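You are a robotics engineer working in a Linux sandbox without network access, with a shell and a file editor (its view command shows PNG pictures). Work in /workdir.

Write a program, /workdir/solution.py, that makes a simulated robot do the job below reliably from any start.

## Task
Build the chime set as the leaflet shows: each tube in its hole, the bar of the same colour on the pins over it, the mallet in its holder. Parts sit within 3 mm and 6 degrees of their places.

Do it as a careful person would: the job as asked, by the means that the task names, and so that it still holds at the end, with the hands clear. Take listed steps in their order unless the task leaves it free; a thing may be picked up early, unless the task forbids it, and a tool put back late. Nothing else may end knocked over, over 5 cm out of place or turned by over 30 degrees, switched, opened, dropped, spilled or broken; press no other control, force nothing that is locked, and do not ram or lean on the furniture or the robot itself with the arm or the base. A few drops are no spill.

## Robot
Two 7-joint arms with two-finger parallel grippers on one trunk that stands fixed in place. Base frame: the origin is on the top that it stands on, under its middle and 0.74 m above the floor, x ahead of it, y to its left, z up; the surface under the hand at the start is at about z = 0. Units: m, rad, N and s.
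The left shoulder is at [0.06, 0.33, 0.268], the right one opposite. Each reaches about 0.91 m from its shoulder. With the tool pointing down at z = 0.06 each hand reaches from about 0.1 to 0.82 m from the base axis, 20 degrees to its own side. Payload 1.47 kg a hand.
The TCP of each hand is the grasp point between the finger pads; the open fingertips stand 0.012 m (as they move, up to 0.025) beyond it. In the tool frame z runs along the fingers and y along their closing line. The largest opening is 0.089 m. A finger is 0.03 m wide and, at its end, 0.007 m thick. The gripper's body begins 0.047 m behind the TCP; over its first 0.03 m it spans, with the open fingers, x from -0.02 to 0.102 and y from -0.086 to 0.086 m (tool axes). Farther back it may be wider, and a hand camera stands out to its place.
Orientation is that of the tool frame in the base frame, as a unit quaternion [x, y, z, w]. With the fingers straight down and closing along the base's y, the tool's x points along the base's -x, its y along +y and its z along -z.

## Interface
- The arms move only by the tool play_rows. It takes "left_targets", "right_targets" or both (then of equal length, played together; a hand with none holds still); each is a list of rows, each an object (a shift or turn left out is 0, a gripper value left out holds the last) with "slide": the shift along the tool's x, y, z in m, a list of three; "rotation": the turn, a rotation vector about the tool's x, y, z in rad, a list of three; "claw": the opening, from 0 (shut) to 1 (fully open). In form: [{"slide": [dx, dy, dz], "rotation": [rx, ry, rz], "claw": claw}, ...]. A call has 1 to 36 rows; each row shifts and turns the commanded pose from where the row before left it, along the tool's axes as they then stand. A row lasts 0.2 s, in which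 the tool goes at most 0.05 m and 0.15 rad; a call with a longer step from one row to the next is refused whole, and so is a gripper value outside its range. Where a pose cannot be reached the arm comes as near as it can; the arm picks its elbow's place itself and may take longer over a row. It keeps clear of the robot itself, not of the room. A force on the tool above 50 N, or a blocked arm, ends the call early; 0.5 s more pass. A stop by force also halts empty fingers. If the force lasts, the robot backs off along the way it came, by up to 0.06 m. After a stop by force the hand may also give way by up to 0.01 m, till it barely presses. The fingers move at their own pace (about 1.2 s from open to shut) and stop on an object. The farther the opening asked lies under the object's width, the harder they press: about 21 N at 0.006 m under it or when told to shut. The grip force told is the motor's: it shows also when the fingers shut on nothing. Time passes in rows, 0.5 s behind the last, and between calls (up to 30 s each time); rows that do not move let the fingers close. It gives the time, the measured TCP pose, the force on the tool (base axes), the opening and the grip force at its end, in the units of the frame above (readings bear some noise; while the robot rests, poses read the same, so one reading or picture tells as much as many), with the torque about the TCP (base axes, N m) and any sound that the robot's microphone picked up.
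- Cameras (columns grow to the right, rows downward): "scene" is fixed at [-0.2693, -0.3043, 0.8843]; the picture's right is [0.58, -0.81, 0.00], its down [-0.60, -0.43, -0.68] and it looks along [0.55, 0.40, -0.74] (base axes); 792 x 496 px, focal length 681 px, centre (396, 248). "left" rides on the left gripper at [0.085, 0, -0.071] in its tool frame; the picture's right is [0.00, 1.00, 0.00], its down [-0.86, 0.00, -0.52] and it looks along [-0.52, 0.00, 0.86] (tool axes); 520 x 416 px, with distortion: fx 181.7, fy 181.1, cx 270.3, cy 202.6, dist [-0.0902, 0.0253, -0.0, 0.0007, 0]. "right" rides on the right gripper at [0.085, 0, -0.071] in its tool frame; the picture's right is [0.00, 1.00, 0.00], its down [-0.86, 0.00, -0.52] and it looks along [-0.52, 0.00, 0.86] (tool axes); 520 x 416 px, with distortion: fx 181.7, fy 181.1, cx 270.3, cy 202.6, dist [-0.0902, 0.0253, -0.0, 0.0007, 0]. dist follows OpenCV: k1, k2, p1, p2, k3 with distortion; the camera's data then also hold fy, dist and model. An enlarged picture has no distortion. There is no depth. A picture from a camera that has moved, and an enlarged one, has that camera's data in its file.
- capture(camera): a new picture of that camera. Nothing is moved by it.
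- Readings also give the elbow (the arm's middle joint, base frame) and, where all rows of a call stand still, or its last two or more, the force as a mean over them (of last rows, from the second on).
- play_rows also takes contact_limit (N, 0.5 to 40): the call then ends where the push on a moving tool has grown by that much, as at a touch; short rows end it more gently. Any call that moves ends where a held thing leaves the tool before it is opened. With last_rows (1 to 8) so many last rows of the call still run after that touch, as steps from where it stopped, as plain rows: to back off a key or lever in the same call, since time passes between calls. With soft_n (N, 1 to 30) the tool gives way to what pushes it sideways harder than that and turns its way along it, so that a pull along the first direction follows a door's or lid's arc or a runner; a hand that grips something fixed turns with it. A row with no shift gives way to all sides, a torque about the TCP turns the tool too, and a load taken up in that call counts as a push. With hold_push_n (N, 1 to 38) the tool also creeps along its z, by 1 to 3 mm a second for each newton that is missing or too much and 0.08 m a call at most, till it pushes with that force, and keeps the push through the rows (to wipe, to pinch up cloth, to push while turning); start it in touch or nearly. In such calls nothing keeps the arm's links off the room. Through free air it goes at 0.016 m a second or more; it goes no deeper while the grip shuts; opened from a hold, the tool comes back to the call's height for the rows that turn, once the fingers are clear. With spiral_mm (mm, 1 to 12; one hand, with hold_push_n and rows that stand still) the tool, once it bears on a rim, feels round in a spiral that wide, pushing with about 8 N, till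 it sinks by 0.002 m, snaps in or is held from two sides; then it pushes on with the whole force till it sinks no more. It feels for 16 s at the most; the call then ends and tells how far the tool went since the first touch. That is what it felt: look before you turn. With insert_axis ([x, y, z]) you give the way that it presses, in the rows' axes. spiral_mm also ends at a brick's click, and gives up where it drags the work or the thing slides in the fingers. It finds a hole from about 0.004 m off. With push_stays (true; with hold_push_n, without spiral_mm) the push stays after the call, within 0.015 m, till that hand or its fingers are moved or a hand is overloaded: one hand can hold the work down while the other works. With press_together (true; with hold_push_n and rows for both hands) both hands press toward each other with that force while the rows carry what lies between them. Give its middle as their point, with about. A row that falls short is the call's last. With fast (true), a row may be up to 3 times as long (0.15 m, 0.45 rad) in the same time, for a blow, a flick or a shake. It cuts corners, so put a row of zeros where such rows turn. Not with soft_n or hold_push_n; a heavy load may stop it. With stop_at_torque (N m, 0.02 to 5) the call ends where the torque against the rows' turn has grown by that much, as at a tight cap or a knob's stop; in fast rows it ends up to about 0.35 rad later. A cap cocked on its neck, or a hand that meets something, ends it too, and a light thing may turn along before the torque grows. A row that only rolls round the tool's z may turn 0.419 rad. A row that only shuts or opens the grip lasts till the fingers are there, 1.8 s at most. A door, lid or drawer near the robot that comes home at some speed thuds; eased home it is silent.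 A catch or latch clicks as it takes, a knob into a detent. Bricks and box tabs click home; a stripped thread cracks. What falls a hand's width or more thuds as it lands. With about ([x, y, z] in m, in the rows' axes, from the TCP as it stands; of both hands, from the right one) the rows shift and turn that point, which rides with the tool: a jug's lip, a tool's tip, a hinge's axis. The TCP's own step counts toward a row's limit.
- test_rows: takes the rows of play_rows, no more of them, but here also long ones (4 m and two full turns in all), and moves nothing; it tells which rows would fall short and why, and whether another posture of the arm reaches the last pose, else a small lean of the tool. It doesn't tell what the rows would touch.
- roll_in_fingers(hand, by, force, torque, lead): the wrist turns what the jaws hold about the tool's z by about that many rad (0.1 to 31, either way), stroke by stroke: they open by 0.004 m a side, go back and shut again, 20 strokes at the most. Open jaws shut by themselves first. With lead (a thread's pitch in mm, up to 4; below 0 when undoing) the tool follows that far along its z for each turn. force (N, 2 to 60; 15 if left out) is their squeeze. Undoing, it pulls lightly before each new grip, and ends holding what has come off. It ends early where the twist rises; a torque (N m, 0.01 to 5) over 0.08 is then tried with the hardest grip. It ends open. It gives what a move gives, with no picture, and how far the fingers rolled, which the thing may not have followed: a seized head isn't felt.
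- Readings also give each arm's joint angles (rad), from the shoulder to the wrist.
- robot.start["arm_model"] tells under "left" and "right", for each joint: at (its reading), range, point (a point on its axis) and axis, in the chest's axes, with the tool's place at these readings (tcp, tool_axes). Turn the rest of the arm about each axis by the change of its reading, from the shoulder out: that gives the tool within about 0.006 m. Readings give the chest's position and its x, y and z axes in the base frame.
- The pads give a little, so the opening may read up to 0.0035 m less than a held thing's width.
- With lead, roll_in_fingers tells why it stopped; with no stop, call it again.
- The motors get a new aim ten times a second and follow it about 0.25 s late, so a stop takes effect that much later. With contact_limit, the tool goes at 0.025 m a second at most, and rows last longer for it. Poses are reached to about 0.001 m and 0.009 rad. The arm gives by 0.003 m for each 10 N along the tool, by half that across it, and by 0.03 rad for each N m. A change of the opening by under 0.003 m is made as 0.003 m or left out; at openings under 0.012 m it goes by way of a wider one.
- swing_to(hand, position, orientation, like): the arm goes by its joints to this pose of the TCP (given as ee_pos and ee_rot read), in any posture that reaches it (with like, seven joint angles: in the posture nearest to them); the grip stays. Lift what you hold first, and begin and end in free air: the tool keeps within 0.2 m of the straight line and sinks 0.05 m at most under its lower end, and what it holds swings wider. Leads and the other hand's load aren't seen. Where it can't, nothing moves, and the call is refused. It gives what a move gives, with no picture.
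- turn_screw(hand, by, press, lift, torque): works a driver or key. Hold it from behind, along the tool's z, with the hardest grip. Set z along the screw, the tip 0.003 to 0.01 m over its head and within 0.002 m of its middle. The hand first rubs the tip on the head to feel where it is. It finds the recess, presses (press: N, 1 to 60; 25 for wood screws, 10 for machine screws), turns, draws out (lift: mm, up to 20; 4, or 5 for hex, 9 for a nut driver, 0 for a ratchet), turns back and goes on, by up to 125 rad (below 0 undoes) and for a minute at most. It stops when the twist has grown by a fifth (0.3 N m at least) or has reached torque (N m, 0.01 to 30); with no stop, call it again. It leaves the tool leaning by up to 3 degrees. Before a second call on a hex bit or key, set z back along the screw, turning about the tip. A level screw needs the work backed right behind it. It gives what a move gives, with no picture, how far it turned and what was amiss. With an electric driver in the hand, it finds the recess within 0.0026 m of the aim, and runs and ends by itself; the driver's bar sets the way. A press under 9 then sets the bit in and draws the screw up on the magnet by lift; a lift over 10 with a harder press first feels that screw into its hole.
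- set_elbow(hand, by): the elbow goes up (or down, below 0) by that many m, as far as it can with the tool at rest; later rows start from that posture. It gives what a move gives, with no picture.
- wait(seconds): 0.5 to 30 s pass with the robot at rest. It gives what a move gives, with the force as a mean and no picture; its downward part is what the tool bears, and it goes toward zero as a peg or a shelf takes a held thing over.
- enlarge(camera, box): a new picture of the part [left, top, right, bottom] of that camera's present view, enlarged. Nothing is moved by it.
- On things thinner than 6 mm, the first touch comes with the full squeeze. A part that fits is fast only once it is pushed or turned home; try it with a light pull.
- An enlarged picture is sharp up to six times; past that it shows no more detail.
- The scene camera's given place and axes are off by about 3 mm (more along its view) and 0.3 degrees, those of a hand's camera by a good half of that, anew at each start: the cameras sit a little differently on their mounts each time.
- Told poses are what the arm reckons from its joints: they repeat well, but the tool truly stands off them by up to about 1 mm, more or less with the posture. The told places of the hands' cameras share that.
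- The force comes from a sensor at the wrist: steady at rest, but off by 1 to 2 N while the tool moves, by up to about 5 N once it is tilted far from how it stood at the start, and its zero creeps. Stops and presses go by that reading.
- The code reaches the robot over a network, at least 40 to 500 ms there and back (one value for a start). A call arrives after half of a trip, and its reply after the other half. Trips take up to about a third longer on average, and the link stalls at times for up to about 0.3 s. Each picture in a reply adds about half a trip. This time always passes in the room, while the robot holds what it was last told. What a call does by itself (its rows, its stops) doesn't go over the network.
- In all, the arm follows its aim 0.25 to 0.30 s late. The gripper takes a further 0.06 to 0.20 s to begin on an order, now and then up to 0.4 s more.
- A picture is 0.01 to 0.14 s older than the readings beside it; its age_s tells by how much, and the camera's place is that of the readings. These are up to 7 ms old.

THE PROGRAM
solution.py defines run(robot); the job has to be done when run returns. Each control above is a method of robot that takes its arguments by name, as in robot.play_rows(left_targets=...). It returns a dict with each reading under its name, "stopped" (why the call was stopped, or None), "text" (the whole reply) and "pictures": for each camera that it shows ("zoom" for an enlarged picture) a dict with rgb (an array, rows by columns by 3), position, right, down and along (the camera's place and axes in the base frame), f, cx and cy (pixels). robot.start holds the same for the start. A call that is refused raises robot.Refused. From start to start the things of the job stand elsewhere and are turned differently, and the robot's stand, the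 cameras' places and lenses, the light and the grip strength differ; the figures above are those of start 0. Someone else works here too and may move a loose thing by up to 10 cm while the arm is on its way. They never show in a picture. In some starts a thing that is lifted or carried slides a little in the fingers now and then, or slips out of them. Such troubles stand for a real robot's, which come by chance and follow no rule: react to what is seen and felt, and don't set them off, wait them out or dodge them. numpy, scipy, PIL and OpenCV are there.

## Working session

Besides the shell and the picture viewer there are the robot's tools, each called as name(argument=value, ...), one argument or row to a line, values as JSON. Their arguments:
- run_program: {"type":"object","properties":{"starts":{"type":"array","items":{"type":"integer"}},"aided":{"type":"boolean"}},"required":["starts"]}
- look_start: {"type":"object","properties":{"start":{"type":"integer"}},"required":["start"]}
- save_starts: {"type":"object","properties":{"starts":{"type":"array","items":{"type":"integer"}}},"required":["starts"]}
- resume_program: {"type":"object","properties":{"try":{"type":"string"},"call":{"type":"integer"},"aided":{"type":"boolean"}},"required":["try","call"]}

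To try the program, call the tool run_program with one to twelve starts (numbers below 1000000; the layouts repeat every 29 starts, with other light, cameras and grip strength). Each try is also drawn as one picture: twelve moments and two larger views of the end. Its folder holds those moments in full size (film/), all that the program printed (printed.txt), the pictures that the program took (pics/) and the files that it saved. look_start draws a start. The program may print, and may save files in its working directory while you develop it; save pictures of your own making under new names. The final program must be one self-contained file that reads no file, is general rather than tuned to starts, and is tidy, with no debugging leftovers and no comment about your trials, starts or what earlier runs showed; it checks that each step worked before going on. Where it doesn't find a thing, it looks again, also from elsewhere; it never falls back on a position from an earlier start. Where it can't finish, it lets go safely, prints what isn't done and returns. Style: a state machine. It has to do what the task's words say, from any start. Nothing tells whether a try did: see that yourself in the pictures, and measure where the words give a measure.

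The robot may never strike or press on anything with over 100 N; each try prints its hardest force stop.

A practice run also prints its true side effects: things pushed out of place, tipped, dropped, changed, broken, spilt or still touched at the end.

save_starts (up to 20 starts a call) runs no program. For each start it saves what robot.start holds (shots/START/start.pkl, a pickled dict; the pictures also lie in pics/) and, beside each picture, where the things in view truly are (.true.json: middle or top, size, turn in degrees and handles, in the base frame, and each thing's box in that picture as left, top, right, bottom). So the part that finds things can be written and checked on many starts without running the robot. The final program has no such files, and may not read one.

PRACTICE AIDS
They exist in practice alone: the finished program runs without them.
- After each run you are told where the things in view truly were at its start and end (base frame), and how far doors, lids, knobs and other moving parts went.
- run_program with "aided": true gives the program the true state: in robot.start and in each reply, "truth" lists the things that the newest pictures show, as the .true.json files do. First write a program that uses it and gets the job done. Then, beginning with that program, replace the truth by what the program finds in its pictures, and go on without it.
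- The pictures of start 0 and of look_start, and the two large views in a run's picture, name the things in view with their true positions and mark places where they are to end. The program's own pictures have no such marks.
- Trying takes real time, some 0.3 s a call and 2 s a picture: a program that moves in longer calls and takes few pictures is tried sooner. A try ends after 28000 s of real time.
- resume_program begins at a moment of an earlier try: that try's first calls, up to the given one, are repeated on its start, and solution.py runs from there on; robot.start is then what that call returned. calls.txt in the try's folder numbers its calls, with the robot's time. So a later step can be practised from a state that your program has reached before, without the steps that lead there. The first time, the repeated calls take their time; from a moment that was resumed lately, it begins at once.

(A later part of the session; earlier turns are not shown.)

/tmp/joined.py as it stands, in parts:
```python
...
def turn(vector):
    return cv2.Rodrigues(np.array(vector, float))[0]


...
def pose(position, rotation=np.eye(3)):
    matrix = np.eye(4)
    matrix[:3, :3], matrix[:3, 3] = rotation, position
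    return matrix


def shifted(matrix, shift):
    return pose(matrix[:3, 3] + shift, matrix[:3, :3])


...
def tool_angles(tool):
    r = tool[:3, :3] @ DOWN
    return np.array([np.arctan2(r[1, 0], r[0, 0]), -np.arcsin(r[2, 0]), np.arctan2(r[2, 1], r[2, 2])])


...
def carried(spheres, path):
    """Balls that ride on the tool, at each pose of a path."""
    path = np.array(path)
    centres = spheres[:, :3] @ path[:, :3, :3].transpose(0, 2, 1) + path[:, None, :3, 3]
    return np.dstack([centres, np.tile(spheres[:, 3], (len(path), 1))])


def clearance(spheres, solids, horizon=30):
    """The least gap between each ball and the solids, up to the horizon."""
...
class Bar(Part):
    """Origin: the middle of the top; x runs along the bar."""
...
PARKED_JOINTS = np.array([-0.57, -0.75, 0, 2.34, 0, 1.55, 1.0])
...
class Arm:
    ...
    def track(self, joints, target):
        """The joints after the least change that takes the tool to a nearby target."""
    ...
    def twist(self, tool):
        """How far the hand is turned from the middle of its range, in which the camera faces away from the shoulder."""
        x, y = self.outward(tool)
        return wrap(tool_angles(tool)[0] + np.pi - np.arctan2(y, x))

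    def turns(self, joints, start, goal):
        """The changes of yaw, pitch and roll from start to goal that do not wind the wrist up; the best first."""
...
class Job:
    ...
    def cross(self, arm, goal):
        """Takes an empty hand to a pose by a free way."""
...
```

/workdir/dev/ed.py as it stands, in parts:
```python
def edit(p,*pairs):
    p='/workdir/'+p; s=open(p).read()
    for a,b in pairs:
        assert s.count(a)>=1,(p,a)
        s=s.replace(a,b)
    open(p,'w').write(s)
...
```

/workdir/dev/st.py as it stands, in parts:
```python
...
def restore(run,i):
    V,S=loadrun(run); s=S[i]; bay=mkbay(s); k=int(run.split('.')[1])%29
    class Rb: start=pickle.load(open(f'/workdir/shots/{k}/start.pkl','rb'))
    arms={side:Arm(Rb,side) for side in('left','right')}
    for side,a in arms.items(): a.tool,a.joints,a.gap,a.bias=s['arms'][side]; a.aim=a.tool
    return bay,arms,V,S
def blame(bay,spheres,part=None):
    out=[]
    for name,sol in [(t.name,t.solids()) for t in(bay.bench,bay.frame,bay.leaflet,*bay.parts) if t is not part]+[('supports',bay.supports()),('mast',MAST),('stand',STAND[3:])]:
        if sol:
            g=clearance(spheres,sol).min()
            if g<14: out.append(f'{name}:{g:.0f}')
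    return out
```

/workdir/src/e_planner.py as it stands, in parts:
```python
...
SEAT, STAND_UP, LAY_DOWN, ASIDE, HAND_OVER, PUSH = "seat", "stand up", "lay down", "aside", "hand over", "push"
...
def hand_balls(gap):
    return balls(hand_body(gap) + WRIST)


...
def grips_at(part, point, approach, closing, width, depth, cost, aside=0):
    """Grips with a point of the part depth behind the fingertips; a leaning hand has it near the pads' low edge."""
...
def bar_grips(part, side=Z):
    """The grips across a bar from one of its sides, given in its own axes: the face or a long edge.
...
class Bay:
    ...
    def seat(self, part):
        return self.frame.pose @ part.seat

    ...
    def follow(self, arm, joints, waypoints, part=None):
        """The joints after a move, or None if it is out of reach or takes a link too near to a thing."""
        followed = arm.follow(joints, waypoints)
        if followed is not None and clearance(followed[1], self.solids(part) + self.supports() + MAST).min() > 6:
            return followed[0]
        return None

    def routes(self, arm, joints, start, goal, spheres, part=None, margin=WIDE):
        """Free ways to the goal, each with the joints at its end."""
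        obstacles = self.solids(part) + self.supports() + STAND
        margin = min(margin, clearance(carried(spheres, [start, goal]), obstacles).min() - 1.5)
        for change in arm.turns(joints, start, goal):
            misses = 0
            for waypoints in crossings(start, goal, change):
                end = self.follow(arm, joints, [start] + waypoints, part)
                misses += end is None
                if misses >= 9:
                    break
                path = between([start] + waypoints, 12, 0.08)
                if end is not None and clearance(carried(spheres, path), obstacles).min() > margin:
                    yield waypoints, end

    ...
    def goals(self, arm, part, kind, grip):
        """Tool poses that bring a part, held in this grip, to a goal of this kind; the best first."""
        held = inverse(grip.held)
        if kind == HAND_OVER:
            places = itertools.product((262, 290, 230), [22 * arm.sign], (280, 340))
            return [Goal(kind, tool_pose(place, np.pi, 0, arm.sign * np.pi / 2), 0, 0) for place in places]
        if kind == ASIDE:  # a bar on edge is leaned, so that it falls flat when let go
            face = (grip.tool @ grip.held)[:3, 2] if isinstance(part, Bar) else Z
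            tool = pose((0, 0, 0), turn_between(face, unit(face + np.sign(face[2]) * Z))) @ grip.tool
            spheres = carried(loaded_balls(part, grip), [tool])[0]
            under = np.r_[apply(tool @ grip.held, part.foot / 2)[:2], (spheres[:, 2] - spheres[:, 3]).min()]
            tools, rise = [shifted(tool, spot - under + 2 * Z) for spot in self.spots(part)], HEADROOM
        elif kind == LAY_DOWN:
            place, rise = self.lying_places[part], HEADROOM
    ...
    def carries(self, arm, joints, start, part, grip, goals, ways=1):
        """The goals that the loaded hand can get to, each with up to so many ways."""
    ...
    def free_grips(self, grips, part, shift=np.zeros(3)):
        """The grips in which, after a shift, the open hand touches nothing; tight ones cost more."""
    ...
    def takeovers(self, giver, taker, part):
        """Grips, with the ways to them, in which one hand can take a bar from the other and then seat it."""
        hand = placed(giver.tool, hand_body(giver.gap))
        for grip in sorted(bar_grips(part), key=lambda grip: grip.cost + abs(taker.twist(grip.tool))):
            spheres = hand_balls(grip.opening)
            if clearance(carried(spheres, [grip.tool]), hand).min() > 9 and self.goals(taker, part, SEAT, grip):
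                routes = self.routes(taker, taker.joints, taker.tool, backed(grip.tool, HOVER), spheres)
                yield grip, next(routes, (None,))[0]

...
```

```bash
cd /workdir && ls runs/036_start235/film; ls runs/036_start235/pics | tail -30; sed -n 440,540p runs/036_start235/log.txt | cut -c1-260
```

```text
00_0s.png
01_26s.png
02_65s.png
03_87s.png
04_126s.png
05_159s.png
06_224s.png
07_280s.png
08_388s.png
09_462s.png
10_614s.png
11_670s.png
451_right.json
451_right.png
463_right.json
463_right.png
476_zoom.json
476_zoom.png
491_zoom.json
491_zoom.png
496_zoom.json
496_zoom.png
502_zoom.json
502_zoom.png
507_zoom.json
507_zoom.png
516_zoom.json
516_zoom.png
527_zoom.json
527_zoom.png
530_zoom.json
530_zoom.png
531_zoom.json
531_zoom.png
532_zoom.json
532_zoom.png
533_zoom.json
533_zoom.png
534_zoom.json
534_zoom.png
535_zoom.json
535_zoom.png
[ 666  499]     play right n6 6 -> [  98.9 -129.1   35.7] [179.6   0.2   5.2] gap37.6 F[ 0.4 -0.7  0.2] q[ 0.9 -0.5  0.6  3.1  0.5  0.6  1.1] 
[ 667  500]     play right n1 6 -> [  99.6 -130.1   32.6] [179.6   0.2   5.2] gap37.6 F[ 0.6 -0.8  0.1] q[ 0.9 -0.5  0.6  3.1  0.5  0.6  1.1] 
[ 668  502]     play right n1  -> [  99.5 -130.    32.7] [179.5   0.6   5.4] gap26.4 F[ 0.4 -0.6  0.5] q[ 0.9 -0.5  0.6  3.1  0.5  0.6  1.1] 
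[ 669  503]     play right n4  -> [  99.4 -127.6   71.3] [-180.     0.2    5.2] gap26.4 F[ 0.4 -0.8 -0.4] q[ 1.  -0.7  0.6  3.   0.5  0.8  1.1] 
[ 669  503] CARRY yellow bar
[ 673  507]     play right n14  -> [169.8 114.8 154.1] [-179.9    0.2    0.1] gap26.4 F[ 0.3 -0.7 -0.6] q[ 0.6  0.1  0.7  2.2 -0.1  0.9  1.4] 
[ 673  507] ALIGN yellow bar
[ 674  507]     fit v82 yellow bar q0.93 n74 [233.5 113.6 137.6] z[ 0.4 -0.2 57.3] yaw-180.0 d[-0.8 -1.3  0.9]
[ 674  507]     fit v82 frame q0.77 n36 [233.3 135.9  86.4] z[ 0.   0.  57.3] yaw0.1 d[-1.2 -1.1 -0.1]
[ 674  507]   LETTER yellow bar 0.03
[ 674  507] CARRY yellow bar
[ 678  511]     play right n17  -> [262.1 -22.3 279.7] [179.9  -0.1 -89.9] gap26.4 F[ 1.5 -0.7 -0.7] q[ 1.1 -0.8 -0.7  3.   1.7  0.8 -1. ] 
[ 678  511] ALIGN yellow bar
[ 679  511]     fit v83 yellow bar q0.94 n70 [324.7   0.1 279.1] z[-1.  57.3  0.7] yaw-179.0 d[-1.   0.7  0.8]
[ 679  511] HAND_OVER yellow bar
[ 684  516]     play left n21  -> [327.   76.8 291.1] [-178.7    5.1   87.4] gap38.0 F[-5.7 -0.8 29.5] q[ 1.2 -1.  -1.   2.9  1.2  0.7 -0.8] 
[ 686  518]     play left n3  -> [335.4  58.4 292.4] [-175.6    6.6   86. ] gap38.0 F[-2.8  1.5  9.7] q[ 1.3 -0.9 -1.   2.9  1.4  0.6 -0.9] stopped in row 3 (left hand): the force on the tool passed its limit at 64 N (the readings are from after the stop); the
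[ 687  519]     play left n9 6 -> [336.   54.4 295.5] [-175.6    5.6   87.1] gap38.0 F[-1.8  0.6  5.1] q[ 1.3 -0.9 -1.   2.8  1.4  0.6 -0.9] stopped in row 3 (left hand): the force on the tool changed by as much as was asked; the commanded pose now lies on the
[ 688  520]     play left n1  -> [336.2  54.2 295.6] [-175.4    5.5   86.9] gap38.0 F[-2.4  0.7  5.1] q[ 1.3 -0.9 -1.   2.8  1.4  0.6 -0.9] 
[ 690  521]     play left n3  -> [325.9  73.1 291.7] [178.9   4.8  87.3] gap38.0 F[ 2.9 -9.6 30. ] q[ 1.2 -0.9 -1.   2.8  1.2  0.7 -0.8] out of reach
[ 694  526]     play left n20  -> [267.5 483.4 316.3] [-87.9  -2.2  -5.7] gap38.0 F[-0.2  0.1  0.2] q[-0.4 -0.7 -0.1  2.3 -0.1  1.6  1.1] out of reach
[ 694  526]   NO TRAVEL left [267.5 483.4 316.3] [-88  -2  -6] [-0.4 -0.7 -0.1  2.3 -0.1  1.6  1.1] -> [280. 478. 340.] [-90   0   0]
[ 695  527]     play right n1  -> [262.1 -21.9 279.5] [180.   -0.2 -89.8] gap26.0 F[ 0.6 -1.1 -0.8] q[ 1.1 -0.8 -0.7  3.   1.7  0.8 -1. ] 
[ 695  527] CARRY yellow bar
[ 696  528]     play right n3  -> [262.1 -21.9 279.6] [180.   -0.2 -89.8] gap26.0 F[ 0.7 -1.  -0.9] q[ 1.1 -0.8 -0.7  3.   1.7  0.8 -1. ] 
[ 696  528] ALIGN yellow bar
[ 697  528]     fit v84 yellow bar q0.93 n70 [325.6  -1.2 279.6] z[-0.4 57.2  3.5] yaw-179.6 d[ 0.9 -1.8  0.7]
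[ 697  528] HAND_OVER yellow bar
[ 702  533]     play left n18  -> [327.1  75.6 292.5] [-179.3    3.8   84.8] gap38.0 F[-4.7 -0.3 21.4] q[ 1.2 -1.  -1.   2.9  1.2  0.7 -0.7] 
[ 704  534]     play left n3  -> [333.3  52.1 290.4] [-177.4    3.2   85. ] gap38.0 F[-2.1 11.8 35.5] q[ 1.4 -1.  -1.   2.8  1.3  0.5 -0.8] 
[ 705  535]     play left n7 6 -> [334.6  51.2 292.2] [-177.     5.2   84.1] gap38.0 F[-3.  -0.5  9.4] q[ 1.4 -1.  -1.   2.8  1.3  0.5 -0.8] stopped in row 2 (left hand): the force on the tool changed by as much as was asked; the commanded pose now lies on the
[ 706  536]     play left n1  -> [334.4  51.3 292.7] [-177.     4.9   84.4] gap38.0 F[-3.2  0.  10.2] q[ 1.4 -1.  -1.   2.8  1.3  0.5 -0.8] 
[ 707  537]     play left n3  -> [326.6  72.5 292.2] [178.6   3.5  85.2] gap38.0 F[ 0.3 -8.3 25.9] q[ 1.3 -1.  -1.   2.8  1.1  0.7 -0.7] 
[ 712  542]     play left n19  -> [269.6 482.3 318.2] [-88.2  -2.2  -5.4] gap38.0 F[-0.1 -0.2  0. ] q[-0.4 -0.7 -0.1  2.3 -0.1  1.6  1.1] out of reach
[ 712  542]   NO TRAVEL left [269.6 482.3 318.2] [-88  -2  -5] [-0.4 -0.7 -0.1  2.3 -0.1  1.6  1.1] -> [280. 478. 340.] [-90   0   0]
[ 713  542]     play right n1  -> [262.1 -21.9 279.5] [180.   -0.2 -89.8] gap26.0 F[ 1. -1. -1.] q[ 1.1 -0.8 -0.7  3.   1.7  0.8 -1. ] 
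[ 713  542] CARRY yellow bar
[ 714  544]     play right n3  -> [262.1 -21.9 279.6] [180.   -0.2 -89.8] gap26.0 F[ 1.1 -1.  -1. ] q[ 1.1 -0.8 -0.7  3.   1.7  0.8 -1. ] 
[ 714  544] ALIGN yellow bar
[ 715  544]     fit v85 yellow bar q0.95 n70 [325.5  -1.6 279.7] z[-0.1 57.2  3.9] yaw-179.9 d[-0.1 -0.4  0.2]
[ 715  544] HAND_OVER yellow bar
[ 721  548]     play left n18  -> [327.2  75.  292.6] [-179.8    3.6   84.7] gap38.0 F[-5.  -0.7 20.5] q[ 1.3 -1.  -1.   2.9  1.1  0.6 -0.6] 
[ 723  550]     play left n3  -> [333.   52.5 290.3] [-177.5    2.8   84.4] gap38.0 F[-1.7 12.  34.4] q[ 1.4 -1.1 -1.   2.8  1.2  0.4 -0.7] 
[ 727  551]     play left n8 6 -> [332.5  47.1 292.1] [-177.7    4.8   83.4] gap38.0 F[-3.1  1.   8.9] q[ 1.4 -1.  -1.   2.8  1.3  0.4 -0.7] stopped in row 3 (left hand): the force on the tool changed by as much as was asked; the commanded pose now lies on the
[ 727  552]     play left n1  -> [332.6  46.8 293.1] [-177.7    4.4   83.8] gap38.0 F[-3.3  0.9  9.6] q[ 1.4 -1.  -1.   2.8  1.3  0.4 -0.7] 
[ 729  553]     play left n3  -> [326.   71.9 292.6] [178.4   2.9  84.9] gap38.0 F[-0.9 -8.3 26.2] q[ 1.3 -1.  -1.1  2.9  1.1  0.6 -0.6] 
[ 735  557]     play left n19  -> [271.7 483.  319.3] [-88.3  -2.   -4.7] gap38.0 F[0.  0.  0.1] q[-0.4 -0.7 -0.2  2.3 -0.1  1.6  1.1] out of reach
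[ 735  557]   NO TRAVEL left [271.7 483.  319.3] [-88  -2  -5] [-0.4 -0.7 -0.2  2.3 -0.1  1.6  1.1] -> [280. 478. 340.] [-90   0   0]
[ 736  558]     play right n1  -> [262.1 -21.9 279.5] [180.   -0.2 -89.8] gap26.0 F[ 1.2 -1.1 -0.9] q[ 1.1 -0.8 -0.7  3.   1.7  0.8 -1. ] 
[ 736  558] CARRY yellow bar
[ 737  559]     play right n3  -> [262.1 -21.9 279.6] [180.   -0.2 -89.8] gap26.0 F[ 1.  -1.1 -1. ] q[ 1.1 -0.8 -0.7  3.   1.7  0.8 -1. ] 
[ 737  559] ALIGN yellow bar
[ 739  559]     fit v86 yellow bar q0.94 n70 [325.4  -1.5 279.7] z[-0.2 57.1  4.8] yaw-179.8 d[-0.1  0.1  0. ]
[ 739  559] HAND_OVER yellow bar
[ 745  564]     play left n18  -> [325.5  75.3 292.5] [-179.8    3.    83.9] gap38.0 F[-2.5 -0.5 18.1] q[ 1.3 -1.1 -1.   2.9  1.   0.5 -0.5] 
[ 747  565]     play left n3  -> [331.5  51.1 290.5] [-177.7    2.7   83.6] gap38.0 F[-2.2 10.  29.9] q[ 1.5 -1.1 -1.   2.9  1.2  0.4 -0.6] 
[ 749  566]     play left n7 6 -> [332.7  50.1 291.8] [-177.4    4.5   83.1] gap38.0 F[-2.7  1.1  8. ] q[ 1.5 -1.1 -1.   2.9  1.2  0.3 -0.7] stopped in row 2 (left hand): the force on the tool changed by as much as was asked; the commanded pose now lies on the
[ 750  567]     play left n1  -> [332.6  49.8 292.6] [-177.4    4.1   83.4] gap38.0 F[-3.1  1.2  8.7] q[ 1.5 -1.1 -1.   2.9  1.2  0.4 -0.7] 
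[ 752  568]     play left n3  -> [325.4  71.9 292.2] [178.4   2.8  83.9] gap38.0 F[ 0.1 -6.4 22.8] q[ 1.3 -1.1 -1.1  2.9  1.   0.6 -0.6] 
[ 758  573]     play left n19  -> [269.8 482.  321.7] [-88.   -2.   -4.3] gap38.0 F[ 0.  -0.1  0.2] q[-0.3 -0.7 -0.2  2.3 -0.1  1.6  1.1] out of reach
[ 758  573]   NO TRAVEL left [269.8 482.  321.7] [-88  -2  -4] [-0.3 -0.7 -0.2  2.3 -0.1  1.6  1.1] -> [280. 478. 340.] [-90   0   0]
[ 759  574]     play right n1  -> [262.2 -21.9 279.5] [180.   -0.2 -89.8] gap26.0 F[ 1.3 -0.8 -1. ] q[ 1.1 -0.8 -0.7  3.   1.7  0.8 -1. ] 
[ 759  574] CARRY yellow bar
[ 761  575]     play right n3  -> [262.1 -21.9 279.6] [180.   -0.2 -89.8] gap26.0 F[ 1.3 -0.9 -1.1] q[ 1.1 -0.8 -0.7  3.   1.7  0.8 -1. ] 
[ 761  575] ALIGN yellow bar
[ 762  575]     fit v87 yellow bar q0.93 n70 [325.4  -1.3 279.8] z[-0.3 57.   5.4] yaw-179.7 d[0.1 0.2 0. ]
[ 762  575] HAND_OVER yellow bar
[ 768  580]     play left n18  -> [324.5  74.3 291.8] [-179.7    2.8   83.3] gap38.0 F[-4.  -0.6 16.1] q[ 1.3 -1.1 -1.1  2.9  1.   0.5 -0.5] 
[ 770  581]     play left n2  -> [331.9  52.  289.6] [-177.6    2.6   83.2] gap38.0 F[-2.2 10.7 26.5] q[ 1.5 -1.1 -1.1  2.9  1.1  0.3 -0.6] 
[ 771  582]     play left n7 6 -> [330.3  44.6 291.7] [-178.     3.7   82.8] gap38.0 F[-2.4  1.7  7.1] q[ 1.5 -1.1 -1.   2.9  1.1  0.3 -0.6] stopped in row 3 (left hand): the force on the tool changed by as much as was asked; the commanded pose now lies on the
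[ 772  583]     play left n1  -> [330.4  44.6 292.1] [-178.     3.6   82.9] gap38.0 F[-2.6  1.4  7.5] q[ 1.5 -1.1 -1.1  2.9  1.1  0.3 -0.6] 
[ 774  584]     play left n3  -> [325.7  72.6 292.4] [178.6   2.4  83.3] gap38.0 F[ 1.  -6.9 18.2] q[ 1.3 -1.1 -1.1  2.9  0.9  0.5 -0.5] 
[ 779  589]     play left n19  -> [271.9 482.  322.7] [-88.5  -2.   -3.5] gap38.0 F[0.  0.  0.2] q[-0.3 -0.7 -0.2  2.3 -0.1  1.6  1.1] 
[ 780  590]     play right n1  -> [262.1 -21.9 279.5] [180.   -0.2 -89.8] gap26.0 F[ 0.9 -0.9 -1.1] q[ 1.1 -0.8 -0.7  3.   1.7  0.8 -1. ] 
[ 780  590] CARRY yellow bar
[ 782  591]     play right n3  -> [262.1 -21.9 279.6] [180.   -0.2 -89.8] gap26.0 F[ 0.7 -0.9 -1. ] q[ 1.1 -0.8 -0.7  3.   1.7  0.8 -1. ] 
[ 782  591] ALIGN yellow bar
[ 783  591]     fit v88 yellow bar q0.94 n70 [325.5  -1.7 279.8] z[ 0.  57.1  4.6] yaw180.0 d[ 0.1 -0.4  0.1]
[ 783  591] HAND_OVER yellow bar
[ 790  596]     play left n18  -> [325.9  74.5 290.9] [179.8   3.1  83.7] gap38.0 F[-2.7 -1.8 17.2] q[ 1.3 -1.2 -1.1  2.9  0.9  0.5 -0.5] 
[ 791  597]     play left n2  -> [324.1  46.4 278.3] [-179.8   -1.9   86.2] gap38.0 F[-2.5  0.6  1.9] q[ 1.5 -1.2 -1.2  2.9  1.   0.3 -0.6] 
[ 794  598]     play left n6 6 -> [325.8  19.2 282.4] [179.9  -1.1  86.3] gap38.0 F[-1.9  0.6  1.4] q[ 1.7 -1.3 -1.2  2.8  1.1  0.2 -0.7] 
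[ 795  599]     play left n1 6 -> [325.5  16.  281.1] [-180.    -0.6   85.9] gap38.0 F[-2.1  0.4  1.7] q[ 1.8 -1.3 -1.2  2.8  1.1  0.2 -0.7] 
[ 797  600]     play left n1  -> [325.4  15.9 281.2] [179.6  -0.7  85.9] gap26.0 F[-2.4  0.3  1.7] q[ 1.7 -1.3 -1.2  2.8  1.1  0.2 -0.7] 
[ 799  602]     play right n1  -> [262.2 -21.9 279.5] [180.   -0.2 -89.8] gap38.0 F[ 0.9 -0.9 -0.5] q[ 1.1 -0.8 -0.7  3.   1.7  0.8 -1. ] 
[ 802  604]     play right n5  -> [261.9 -82.  279.6] [179.8  -0.  -90.2] gap38.0 F[ 0.7 -0.9 -0.7] q[ 0.2 -0.7 -0.1  3.1  1.5  1.5 -0.8] 
[ 808  609]     play right n19  -> [ 280.5 -478.1  341.2] [90.2  0.2 -0.2] gap38.0 F[ 0.6 -0.7 -0.6] q[-0.9 -0.7  0.2  2.3  0.1  1.5  0.8] 
[ 809  610]     play left n1  -> [325.3  16.  281.1] [179.7  -0.7  85.8] gap26.0 F[-1.9  0.1  1.3] q[ 1.7 -1.3 -1.2  2.8  1.1  0.2 -0.7] 
[ 809  610] CARRY yellow bar
[ 815  614]     play left n21  -> [232.7 113.3 155. ] [-179.8    0.1   -0.1] gap26.0 F[ 0.   0.2 -0.4] q[ 0.7 -0.6  0.2  2.8  0.1  1.   0.8] 
[ 815  614] ALIGN yellow bar
[ 816  614]     fit v89 yellow bar q0.96 n77 [234.5 112.9 138.8] z[-0.9 -0.1 57.3] yaw-179.8 d[ 1.8 -0.5  1.4]
[ 816  614]     fit v89 frame q0.67 n21 [234.3 137.4  86.4] z[ 0.   0.  57.3] yaw0.1 d[1.  1.4 0. ]
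[ 816  614] LOWER yellow bar
[ 816  614]   goal seat [232.7 137.8 124.8] [-179.8   -0.8    0. ] rise 28.3 held [ 1.8  0.5 16.2] z[ -0.8   0.  -57.3] yaw-179.9
[ 817  616]     play left n3  -> [232.3 138.2 147. ] [-179.9   -0.6   -0. ] gap26.0 F[ 0.1  0.2 -0.4] q[ 0.7 -0.7  0.1  2.9  0.1  1.   0.8] 
[ 819  617]     play left n2 6 -> [232.7 138.2 142.5] [-179.8   -0.6   -0. ] gap26.0 F[ 0.2  0.1 -0.5] q[ 0.7 -0.7  0.1  2.9  0.1  0.9  0.8] 
[ 820  618]     play left n2 6 -> [232.4 137.8 139. ] [-179.8   -1.1    0.3] gap26.0 F[-0.1 -0.1 -0.7] q[ 0.7 -0.7  0.1  2.9  0.1  0.9  0.7] 
[ 824  621]     play left n12 7 -> [232.7 137.1 124.9] [-179.8   -0.9   -0. ] gap26.0 F[-0.4  0.3  2.3] q[ 0.7 -0.6  0.1  2.9  0.1  0.9  0.8] 
[ 824  621]     fit v90 yellow bar q0.96 n73 [234.3 136.3 108.8] z[ 0.2 -0.1 57.3] yaw-179.8 d[ 0.1 -0.3  0.1]
[ 826  622]     play left n1  -> [232.6 137.2 125. ] [-179.8   -0.8   -0. ] gap26.0 F[0.1 0.  0.7] q[ 0.7 -0.6  0.1  2.9  0.1  0.9  0.8] 
```

View /workdir/runs/036_start235/film.png

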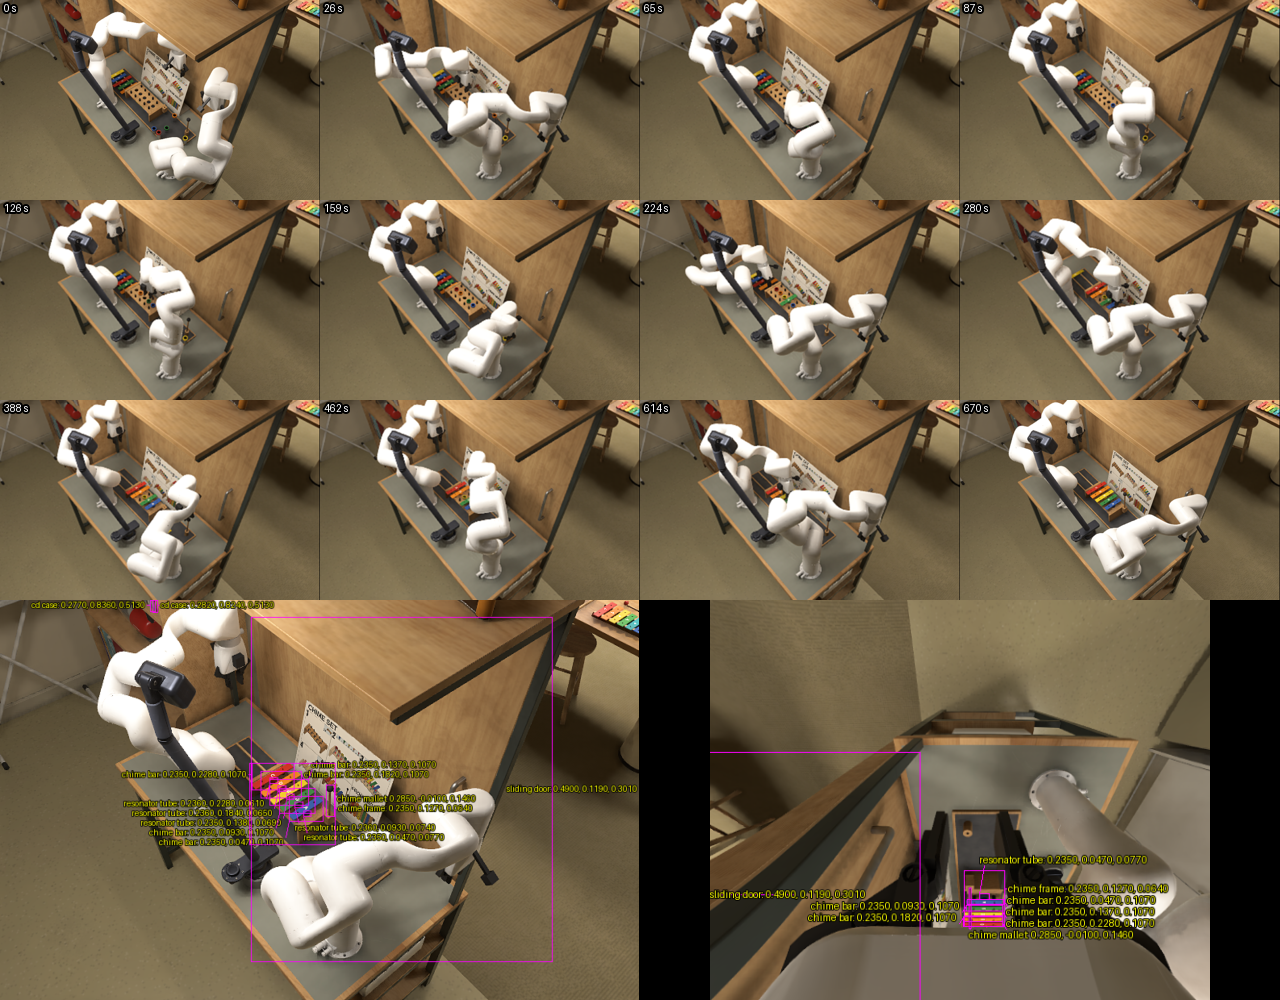

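```bash
cd /workdir && cat dev/st.py; cat dev/rs.py; cat src/b_things.py | sed -n 1,255p | grep -n -A22 "class Leaflet\|class Bench\|def hand_body"; grep -n "state " runs/036_start235/log.txt | tail -5; sed -n 385,415p runs/036_start235/log.txt | cut -c1-260
```

```text
from vw import *
def restore(run,i):
    V,S=loadrun(run); s=S[i]; bay=mkbay(s); k=int(run.split('.')[1])%29
    class Rb: start=pickle.load(open(f'/workdir/shots/{k}/start.pkl','rb'))
    arms={side:Arm(Rb,side) for side in('left','right')}
    for side,a in arms.items(): a.tool,a.joints,a.gap,a.bias=s['arms'][side]; a.aim=a.tool
    return bay,arms,V,S
def blame(bay,spheres,part=None):
    out=[]
    for name,sol in [(t.name,t.solids()) for t in(bay.bench,bay.frame,bay.leaflet,*bay.parts) if t is not part]+[('supports',bay.supports()),('mast',MAST),('stand',STAND[3:])]:
        if sol:
            g=clearance(spheres,sol).min()
            if g<14: out.append(f'{name}:{g:.0f}')
    return out
"""rs.py RUN:TIME ... [extra dev files]: builds solution.py to resume at the first CHOOSE at or after that robot time"""
from vw import *
import re
def plain(o):
    if isinstance(o,dict): return {a:plain(b) for a,b in o.items()}
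    if isinstance(o,(list,tuple,np.ndarray)): return [plain(x) for x in o]
    return o.item() if isinstance(o,np.generic) else o
data=[]
for arg in (a for a in sys.argv[1:] if ':' in a):
    run,t=arg.split(':'); t=float(t); d=rundir(run); V,S=loadrun(run)
    times=[float(re.match(r'\[ *\d+ +(\d+)\]',l)[1]) for l in open(d+'/log.txt') if '] CHOOSE' in l]
    i=next(k for k,x in enumerate(times) if x>=t); s=S[i]
    k=int(run.split('.')[1])%29; st=pickle.load(open(f'/workdir/shots/{k}/start.pkl','rb'))
    data.append(plain(dict(time=times[i],arm_model=st['arm_model'],poses=s['poses'],bias={a:v[3] for a,v in s['arms'].items()})))
    print(os.path.basename(d),'state',i,'time',times[i],[l.strip()[:40] for l in open(d+'/calls.txt') if (m:=re.search(r'([\d.]+) s',l)) and abs(float(m[1])-times[i])<.8])
code=f'''

_DS = {data!r}
def run(robot):
    now = robot.wait(seconds=0.5); _D = min(_DS, key=lambda d: abs(d['time'] - now['time_s']))
    class Proxy:
        start = dict(now, arm_model=_D['arm_model'], pictures={{s: robot.capture(camera=s)['pictures'][s] for s in ('left', 'right')}})
        def __getattr__(self, n): return getattr(robot, n)
    job = Job(Proxy()); bay = job.bay
    for t in (bay.bench, bay.frame, bay.leaflet, *bay.parts): t.pose = None if _D['poses'][t.name] is None else np.array(_D['poses'][t.name])
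    for s, a in job.arms.items(): a.bias = np.array(_D['bias'][s])
    job.first = job.choose; job.run()
'''
open('/workdir/solution.py','w').write(open('/tmp/joined.py').read()+open('/workdir/dev/debug.py').read()+''.join(open(f).read() for f in sys.argv[1:] if ':' not in f)+code)
96:class Leaflet(Thing):
97-    """A folded card. Origin: the middle of its front foot; it leans back toward +x."""
98-    name = "leaflet"
99-    ridge = np.array([71.0, 0, 297])
100-    face = pose(ridge / 2, turn_between(Z, unit(ridge)))
101-    body = [*placed(face, [box((0, 8), (-210, 210), (-153, 153))]), box((40, 110), (-210, 210), (0, 150)),
102-            box((68, 95), (-210, 210), (0, 297))]
103-
104-    def outline(self, eye):
105-        left, right = 210 * Y, -210 * Y
106-        return [line(left, left + self.ridge, Y, 30, BRIGHT), line(right, right + self.ridge, -Y, 30, BRIGHT),
107-                line(left + self.ridge, right + self.ridge, unit(self.ridge), 30, BRIGHT),
108-                line(left, right, -unit(self.ridge), 30, BRIGHT)]
109-
110-
111:class Bench(Thing):
112-    """The work board with its rack and the mallet's stand, and the furniture round it.
113-
114-    Origin: on the table, under the frame's middle hole.
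115-    """
116-    name = "bench"
117-    leaflet = pose((116, -9, 0))
118-    stand, stand_top = np.array([55.0, -359, BOARD_TOP]), 52
119-    supports = [box((-900, 900), (-900, 900), (-100, 0)), box((-103, 103), (-407, 389), (-5, BOARD_TOP)),
120-                box((-41, -29), (160, 376), (0, RACK_TOP)), box((29, 41), (160, 376), (0, RACK_TOP))]
121-    body = [cylinder(*stand[:2], 12.5, (0, stand_top)), box((229, 400), (-900, 900), (0, 900)),
122-            box((182, 240), (-487, -451), (115, 455)), box((-60, 400), (595, 900), (0, 900)),
123-            box((135, 185), (-620, -570), (0, 900)), box((135, 185), (552, 600), (0, 900))]
124-    woodwork = [box((93, 106), (-410, 392), (0, 20)), box((-93, -106), (-410, 392), (0, 20)),
125-                box((-106, 106), (-410, -397), (0, 20)), box((-900, 900), (160, 900), (0, 60)),
126-                box((-75, 75), (-145, 145), (0, 300)), box((170, 900), (-900, 900), (0, 900))]
127-
128-
129-class Part(Thing):
130-    """A thing that goes onto the frame: foot first, down by travel from the mouth of its seat.
131-
132-    Its colour shows at mark. rests() lists the ways it can rest on a level surface, the usual one first,
133-    each with the shifts over which a patch of its colour leaves its place open. tumbles() does the same
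--
239:def hand_body(gap):
240-    """The gripper in its tool frame: housing, camera, pads, finger backs and links."""
241-    tip, inner, swing = fingertip(gap), gap / 2, np.arcsin((gap / 2 - 9) / 55) + 0.385
242-    links = np.array([(0, 35, -91), (0, 35 + 50.5 * np.sin(swing), 50.5 * np.cos(swing) - 91),
243-                      (0, inner + 26, tip - 61), (0, inner + 10, tip - 46)])
244-    solids = [box((-22, 22), (-51, 51), (-47, -95)), box((-31, 31), (-55, 55), (-70, -135)),
245-              box((-40, 40), (-50, 50), (-100, -200)), box((-58, -30), (-17, 17), (-78, -123)),
246-              box((72, 111), (-16, 16), (-61, -98)), rod((35, 0, -120), (78, 0, -90), 12)]
247-    for side in (1, -1):
248-        joints = links * (1, side, 1)
249-        solids += [box((-15, 15), (side * inner, side * (inner + 7)), (tip - 39, tip)),
250-                   box((-8, 8), (side * (inner + 4), side * (inner + 14.5)), (tip - 45, tip - 8))]
251-        solids += [rod(a, b, 6.3) for a, b in zip(joints, joints[1:])]
252-        solids += [rod(joints[-1] + x * X, (x, side * 24, -64), 7) for x in (-7, 7)]
253-    return solids
254-
255-
350:[ 477  340]   state 11
395:[ 572  412]   state 12
433:[ 658  485]   state 13
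548:[ 832  627]   state 14
581:[ 873  662]   state 15
[ 549  396]     fit v64 yellow bar q0.99 n368 [ 163.7 -131.4   16.2] z[-0.3  2.8 57.2] yaw-179.5 
[ 558  406]     play right n14  -> [224.2 -21.  299.5] [-179.8   -0.     0.3] gap34.4 F[ 0.5 -0.5 -0.1] q[ 0.9 -0.4  0.2  2.3  0.1  1.3  1. ] 
[ 561  408]     play right n8  -> [ 224.6 -241.4  299.3] [-179.8    0.1   -0.3] gap34.4 F[ 0.5 -0.1  0.3] q[ 0.7 -1.1 -0.1  2.6 -0.1  1.6  0.7] 
[ 566  412]     play right n14  -> [ 184.7 -181.1  299.9] [90.2  0.2 -0.1] gap34.4 F[ 0.5 -0.4  0. ] q[ 0.2 -1.1  0.3  2.6  0.3  1.7  2. ] 
[ 567  412]     fit v68 yellow bar q0.87 n368 [ 163.8 -131.8   15. ] z[ 0.   1.3 57.3] yaw-179.6 d[ 0.1 -0.5 -1.2]
[ 569  412]     fit v68 yellow bar q0.87 n368 [ 163.8 -131.9   15. ] z[ 0.   0.9 57.3] yaw-179.6 
[ 569  412]     fit v68 yellow bar q0.93 n368 [ 164.  -131.9   15.8] z[-0.   0.1 57.3] yaw0.4 d[ 0.3 -0.8 -1.2]
[ 569  412]   VERIFY v68 n4 yellow bar q0.93 141
[ 572  412]   HUNTED yellow bar [ -70.4 -267.6   15.8] z[-0.   0.1 57.3] yaw0.1 [] []
[ 572  412] CHOOSE yellow bar
[ 572  412]   state 12
[ 573  412]   plan yellow bar right seat at[  99.5 -132.3   33.5] [-180    0    0] w26/38 c3.2 m12 1.2s
[ 573  412] APPROACH yellow bar
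[ 577  420]     play right n21  -> [  99.7 -131.9   92.8] [-179.5   -0.2    0.1] gap38.4 F[ 0.3 -0.6 -0.3] q[ 1.  -0.9  0.5  3.1  0.5  1.   1. ] 
[ 578  420]     fit v72 yellow bar q0.96 n86 [ 165.2 -130.7   15.9] z[-0.1  0.1 57.3] yaw0.4 d[1.1 1.2 0.1]
[ 578  420] GRASP yellow bar
[ 579  422]     play right n2  -> [ 100.4 -130.    64.2] [-179.4   -0.     0.2] gap38.4 F[ 0.3 -0.4  0.1] q[ 1.1 -0.7  0.4  3.1  0.4  0.7  1.1] 
[ 582  425]     play right n6 6 -> [  99.8 -131.    36.5] [-179.8    0.2   -0.2] gap38.4 F[ 0.3 -0.2 -0.2] q[ 2.2 -0.9 -1.2  3.1 -1.2  1.   2.1] 
[ 583  426]     play right n1 6 -> [ 101.1 -131.5   33.3] [-179.8   -0.2    0.2] gap38.4 F[ 0.4 -0.5  0.2] q[ 2.2 -0.9 -1.2  3.1 -1.2  0.9  2.1] 
[ 585  427]     play right n1  -> [ 101.  -131.4   33.4] [-179.8   -0.2    0.1] gap26.0 F[0.2 0.  0.3] q[ 2.2 -0.9 -1.2  3.1 -1.2  0.9  2.1] 
[ 587  429]     play right n4  -> [ 100.1 -131.3   71.4] [-179.9    0.5    0.1] gap26.0 F[ 0.1 -0.1 -0.6] q[ 2.1 -1.1 -1.   3.1 -1.   1.1  2.1] 
[ 587  429] CARRY yellow bar
[ 587  429] PUT_ASIDE yellow bar
[ 587  429] CARRY yellow bar
[ 589  430]     play right n5  -> [  99.5 -129.5   55.4] [-179.9    0.5    0.1] gap26.0 F[0.7 0.  0.2] q[ 2.1 -1.  -1.1  3.1 -1.1  1.1  2.1] 
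[ 589  430] SET_DOWN yellow bar
[ 593  434]     play right n28 4 -> [  99.6 -129.    32.9] [-179.8    0.5    0.1] gap26.0 F[ 0.4 -0.4 -0.3] q[ 2.2 -0.9 -1.2  3.1 -1.2  0.9  2.1] stopped in row 13 (right hand): the force on the tool changed by as much as was asked; the commanded pose now lies
[ 595  435]     play right n1  -> [  99.6 -129.    32.8] [-179.8    0.5    0.1] gap33.6 F[ 0.2 -0.4  0. ] q[ 2.2 -0.9 -1.2  3.1 -1.2  0.9  2.1] 
[ 596  436]     play right n5  -> [  99.9 -129.1   92.9] [-179.8    0.3    0.1] gap33.6 F[ 0.2 -0.9 -0.4] q[ 2.1 -1.1 -0.9  3.  -0.9  1.2  2. ] 
[ 596  436] RECOVER yellow bar
[ 596  436]   HUNT yellow bar [  99.9 -129.1   92.9]
```

```bash
cd /workdir/dev && cat > /tmp/e1.py <<'EOF'
import sys; sys.path.insert(0,'/workdir/dev')
from ed import *
edit('/workdir/src/e_planner.py',
("""        margin = min(margin, clearance(carried(spheres, [start, goal]), obstacles).min() - 1.5)
        for change in arm.turns(joints, start, goal):
""","""        ends = clearance(carried(spheres, [start, goal]), obstacles).min(1)
        margin = min(margin, ends.min() - 1.5)
        for change in arm.turns(joints, start, goal) if ends[1] > 0 else ():
"""),
("(280, 340))\n            return [Goal","(340, 370))\n            return [Goal"),
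("""        for grip in sorted(bar_grips(part), key=lambda grip: grip.cost + abs(taker.twist(grip.tool))):
""","""        grips = self.free_grips(bar_grips(part), part)
        for grip in sorted(grips, key=lambda grip: grip.cost + abs(taker.twist(grip.tool))):
"""))
EOF
python3 /tmp/e1.py && cd .. && ./mk.sh && cd dev && sed -n 1,60p vw.py && cat > ho.py <<'EOF'
from st import *
import time, multiprocessing as mp
def one(a):
    run,i,side,n,off,slant=a
    bay,arms,V,S=restore(run,i)
    giver=arms[side]; taker=arms['right' if side=='left' else 'left']
    for arm in arms.values():
        arm.joints=PARKED_JOINTS*(arm.sign,1,arm.sign,1,arm.sign,1,arm.sign); 
        for _ in range(3): arm.joints=arm.track(arm.joints,arm.parking)
        arm.tool=arm.aim=arm.parking; arm.gap=38
    bar=bay.bars[n]; bar.pose=shifted(bay.seat(bar),28*Z)
    o={'0':0,'20':20,'-20':-20,'42':42,'-42':-42,'e':bar.length/2+4,'-e':-bar.length/2-4}[off]
    across=np.cross(Z,bar.pose[:3,0]); L=turn(slant*across)
    g=min((grips_at(bar,bar.foot/2+o*X,L@-Z,s*L@across,26,5,0)[0] for s in(1,-1)),key=lambda g:abs(giver.twist(g.tool)))
    r=next(bay.routes(giver,giver.joints,giver.tool,g.tool,hand_balls(26),bar),None)
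    if r is None: return a,'unreachable'
    giver.joints,giver.tool=r[1],g.tool; giver.gap=26
    g=g._replace(held=g.held@Bar.over); bar.pose=g.tool@g.held
    c=next(bay.carries(giver,giver.joints,giver.tool,bar,g,bay.goals(giver,bar,HAND_OVER,g),3),None)
    if c is None: return a,'NO CARRY'
    goal,route=c; giver.joints=bay.follow(giver,giver.joints,[giver.tool]+route,bar); giver.tool=goal.tool; bar.pose=goal.tool@g.held
    for k,(t,route) in enumerate(itertools.islice(bay.takeovers(giver,taker,bar),12)):
        if route:
            q=bay.follow(taker,taker.joints,[taker.tool]+route+[t.tool],bar)
            return a,f'giver {goal.tool[:3,3].round()} q{giver.joints.round(1)} taker#{k} {t.tool[:3,3].round()} {np.degrees(tool_angles(t.tool)).round()} q{None if q is None else q.round(1)} {blame(bay,carried(hand_balls(38),[t.tool])[0],bar)}'
    return a,'NO TAKEOVER %s'%goal.tool[:3,3]
jobs=[(run,i,s,2,o,sl) for run,i in(('36.235',13),('36.231',10)) for s in('left','right') for o in('0','42','-42','e','-e') for sl in(0,0.5,-0.5)]
with mp.Pool(8) as p:
    for a,r in p.imap(one,jobs): print(a[0],a[2],a[4],a[5],r)
EOF
nproc; time python3 ho.py
```

```text
2Traceback (most recent call last):
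  File "/tmp/e1.py", line 3, in <module>
    edit('/workdir/src/e_planner.py',
    ~~~~^^^^^^^^^^^^^^^^^^^^^^^^^^^^^
    ("""        margin = min(margin, clearance(carried(spheres, [start, goal]), obstacles).min() - 1.5)
    ^^^^^^^^^^^^^^^^^^^^^^^^^^^^^^^^^^^^^^^^^^^^^^^^^^^^^^^^^^^^^^^^^^^^^^^^^^^^^^^^^^^^^^^^^^^^^^^^^^^
    ...<8 lines>...
            for grip in sorted(grips, key=lambda grip: grip.cost + abs(taker.twist(grip.tool))):
            ^^^^^^^^^^^^^^^^^^^^^^^^^^^^^^^^^^^^^^^^^^^^^^^^^^^^^^^^^^^^^^^^^^^^^^^^^^^^^^^^^^^^
    """))
    ^^^^^
  File "/workdir/dev/ed.py", line 2, in edit
    p='/workdir/'+p; s=open(p).read()
                       ~~~~^^^
FileNotFoundError: [Errno 2] No such file or directory: '/workdir//workdir/src/e_planner.py'
python3.13: can't open file '/workdir/dev/ho.py': [Errno 2] No such file or directory

real	0m0.013s
user	0m0.009s
sys	0m0.004s
```

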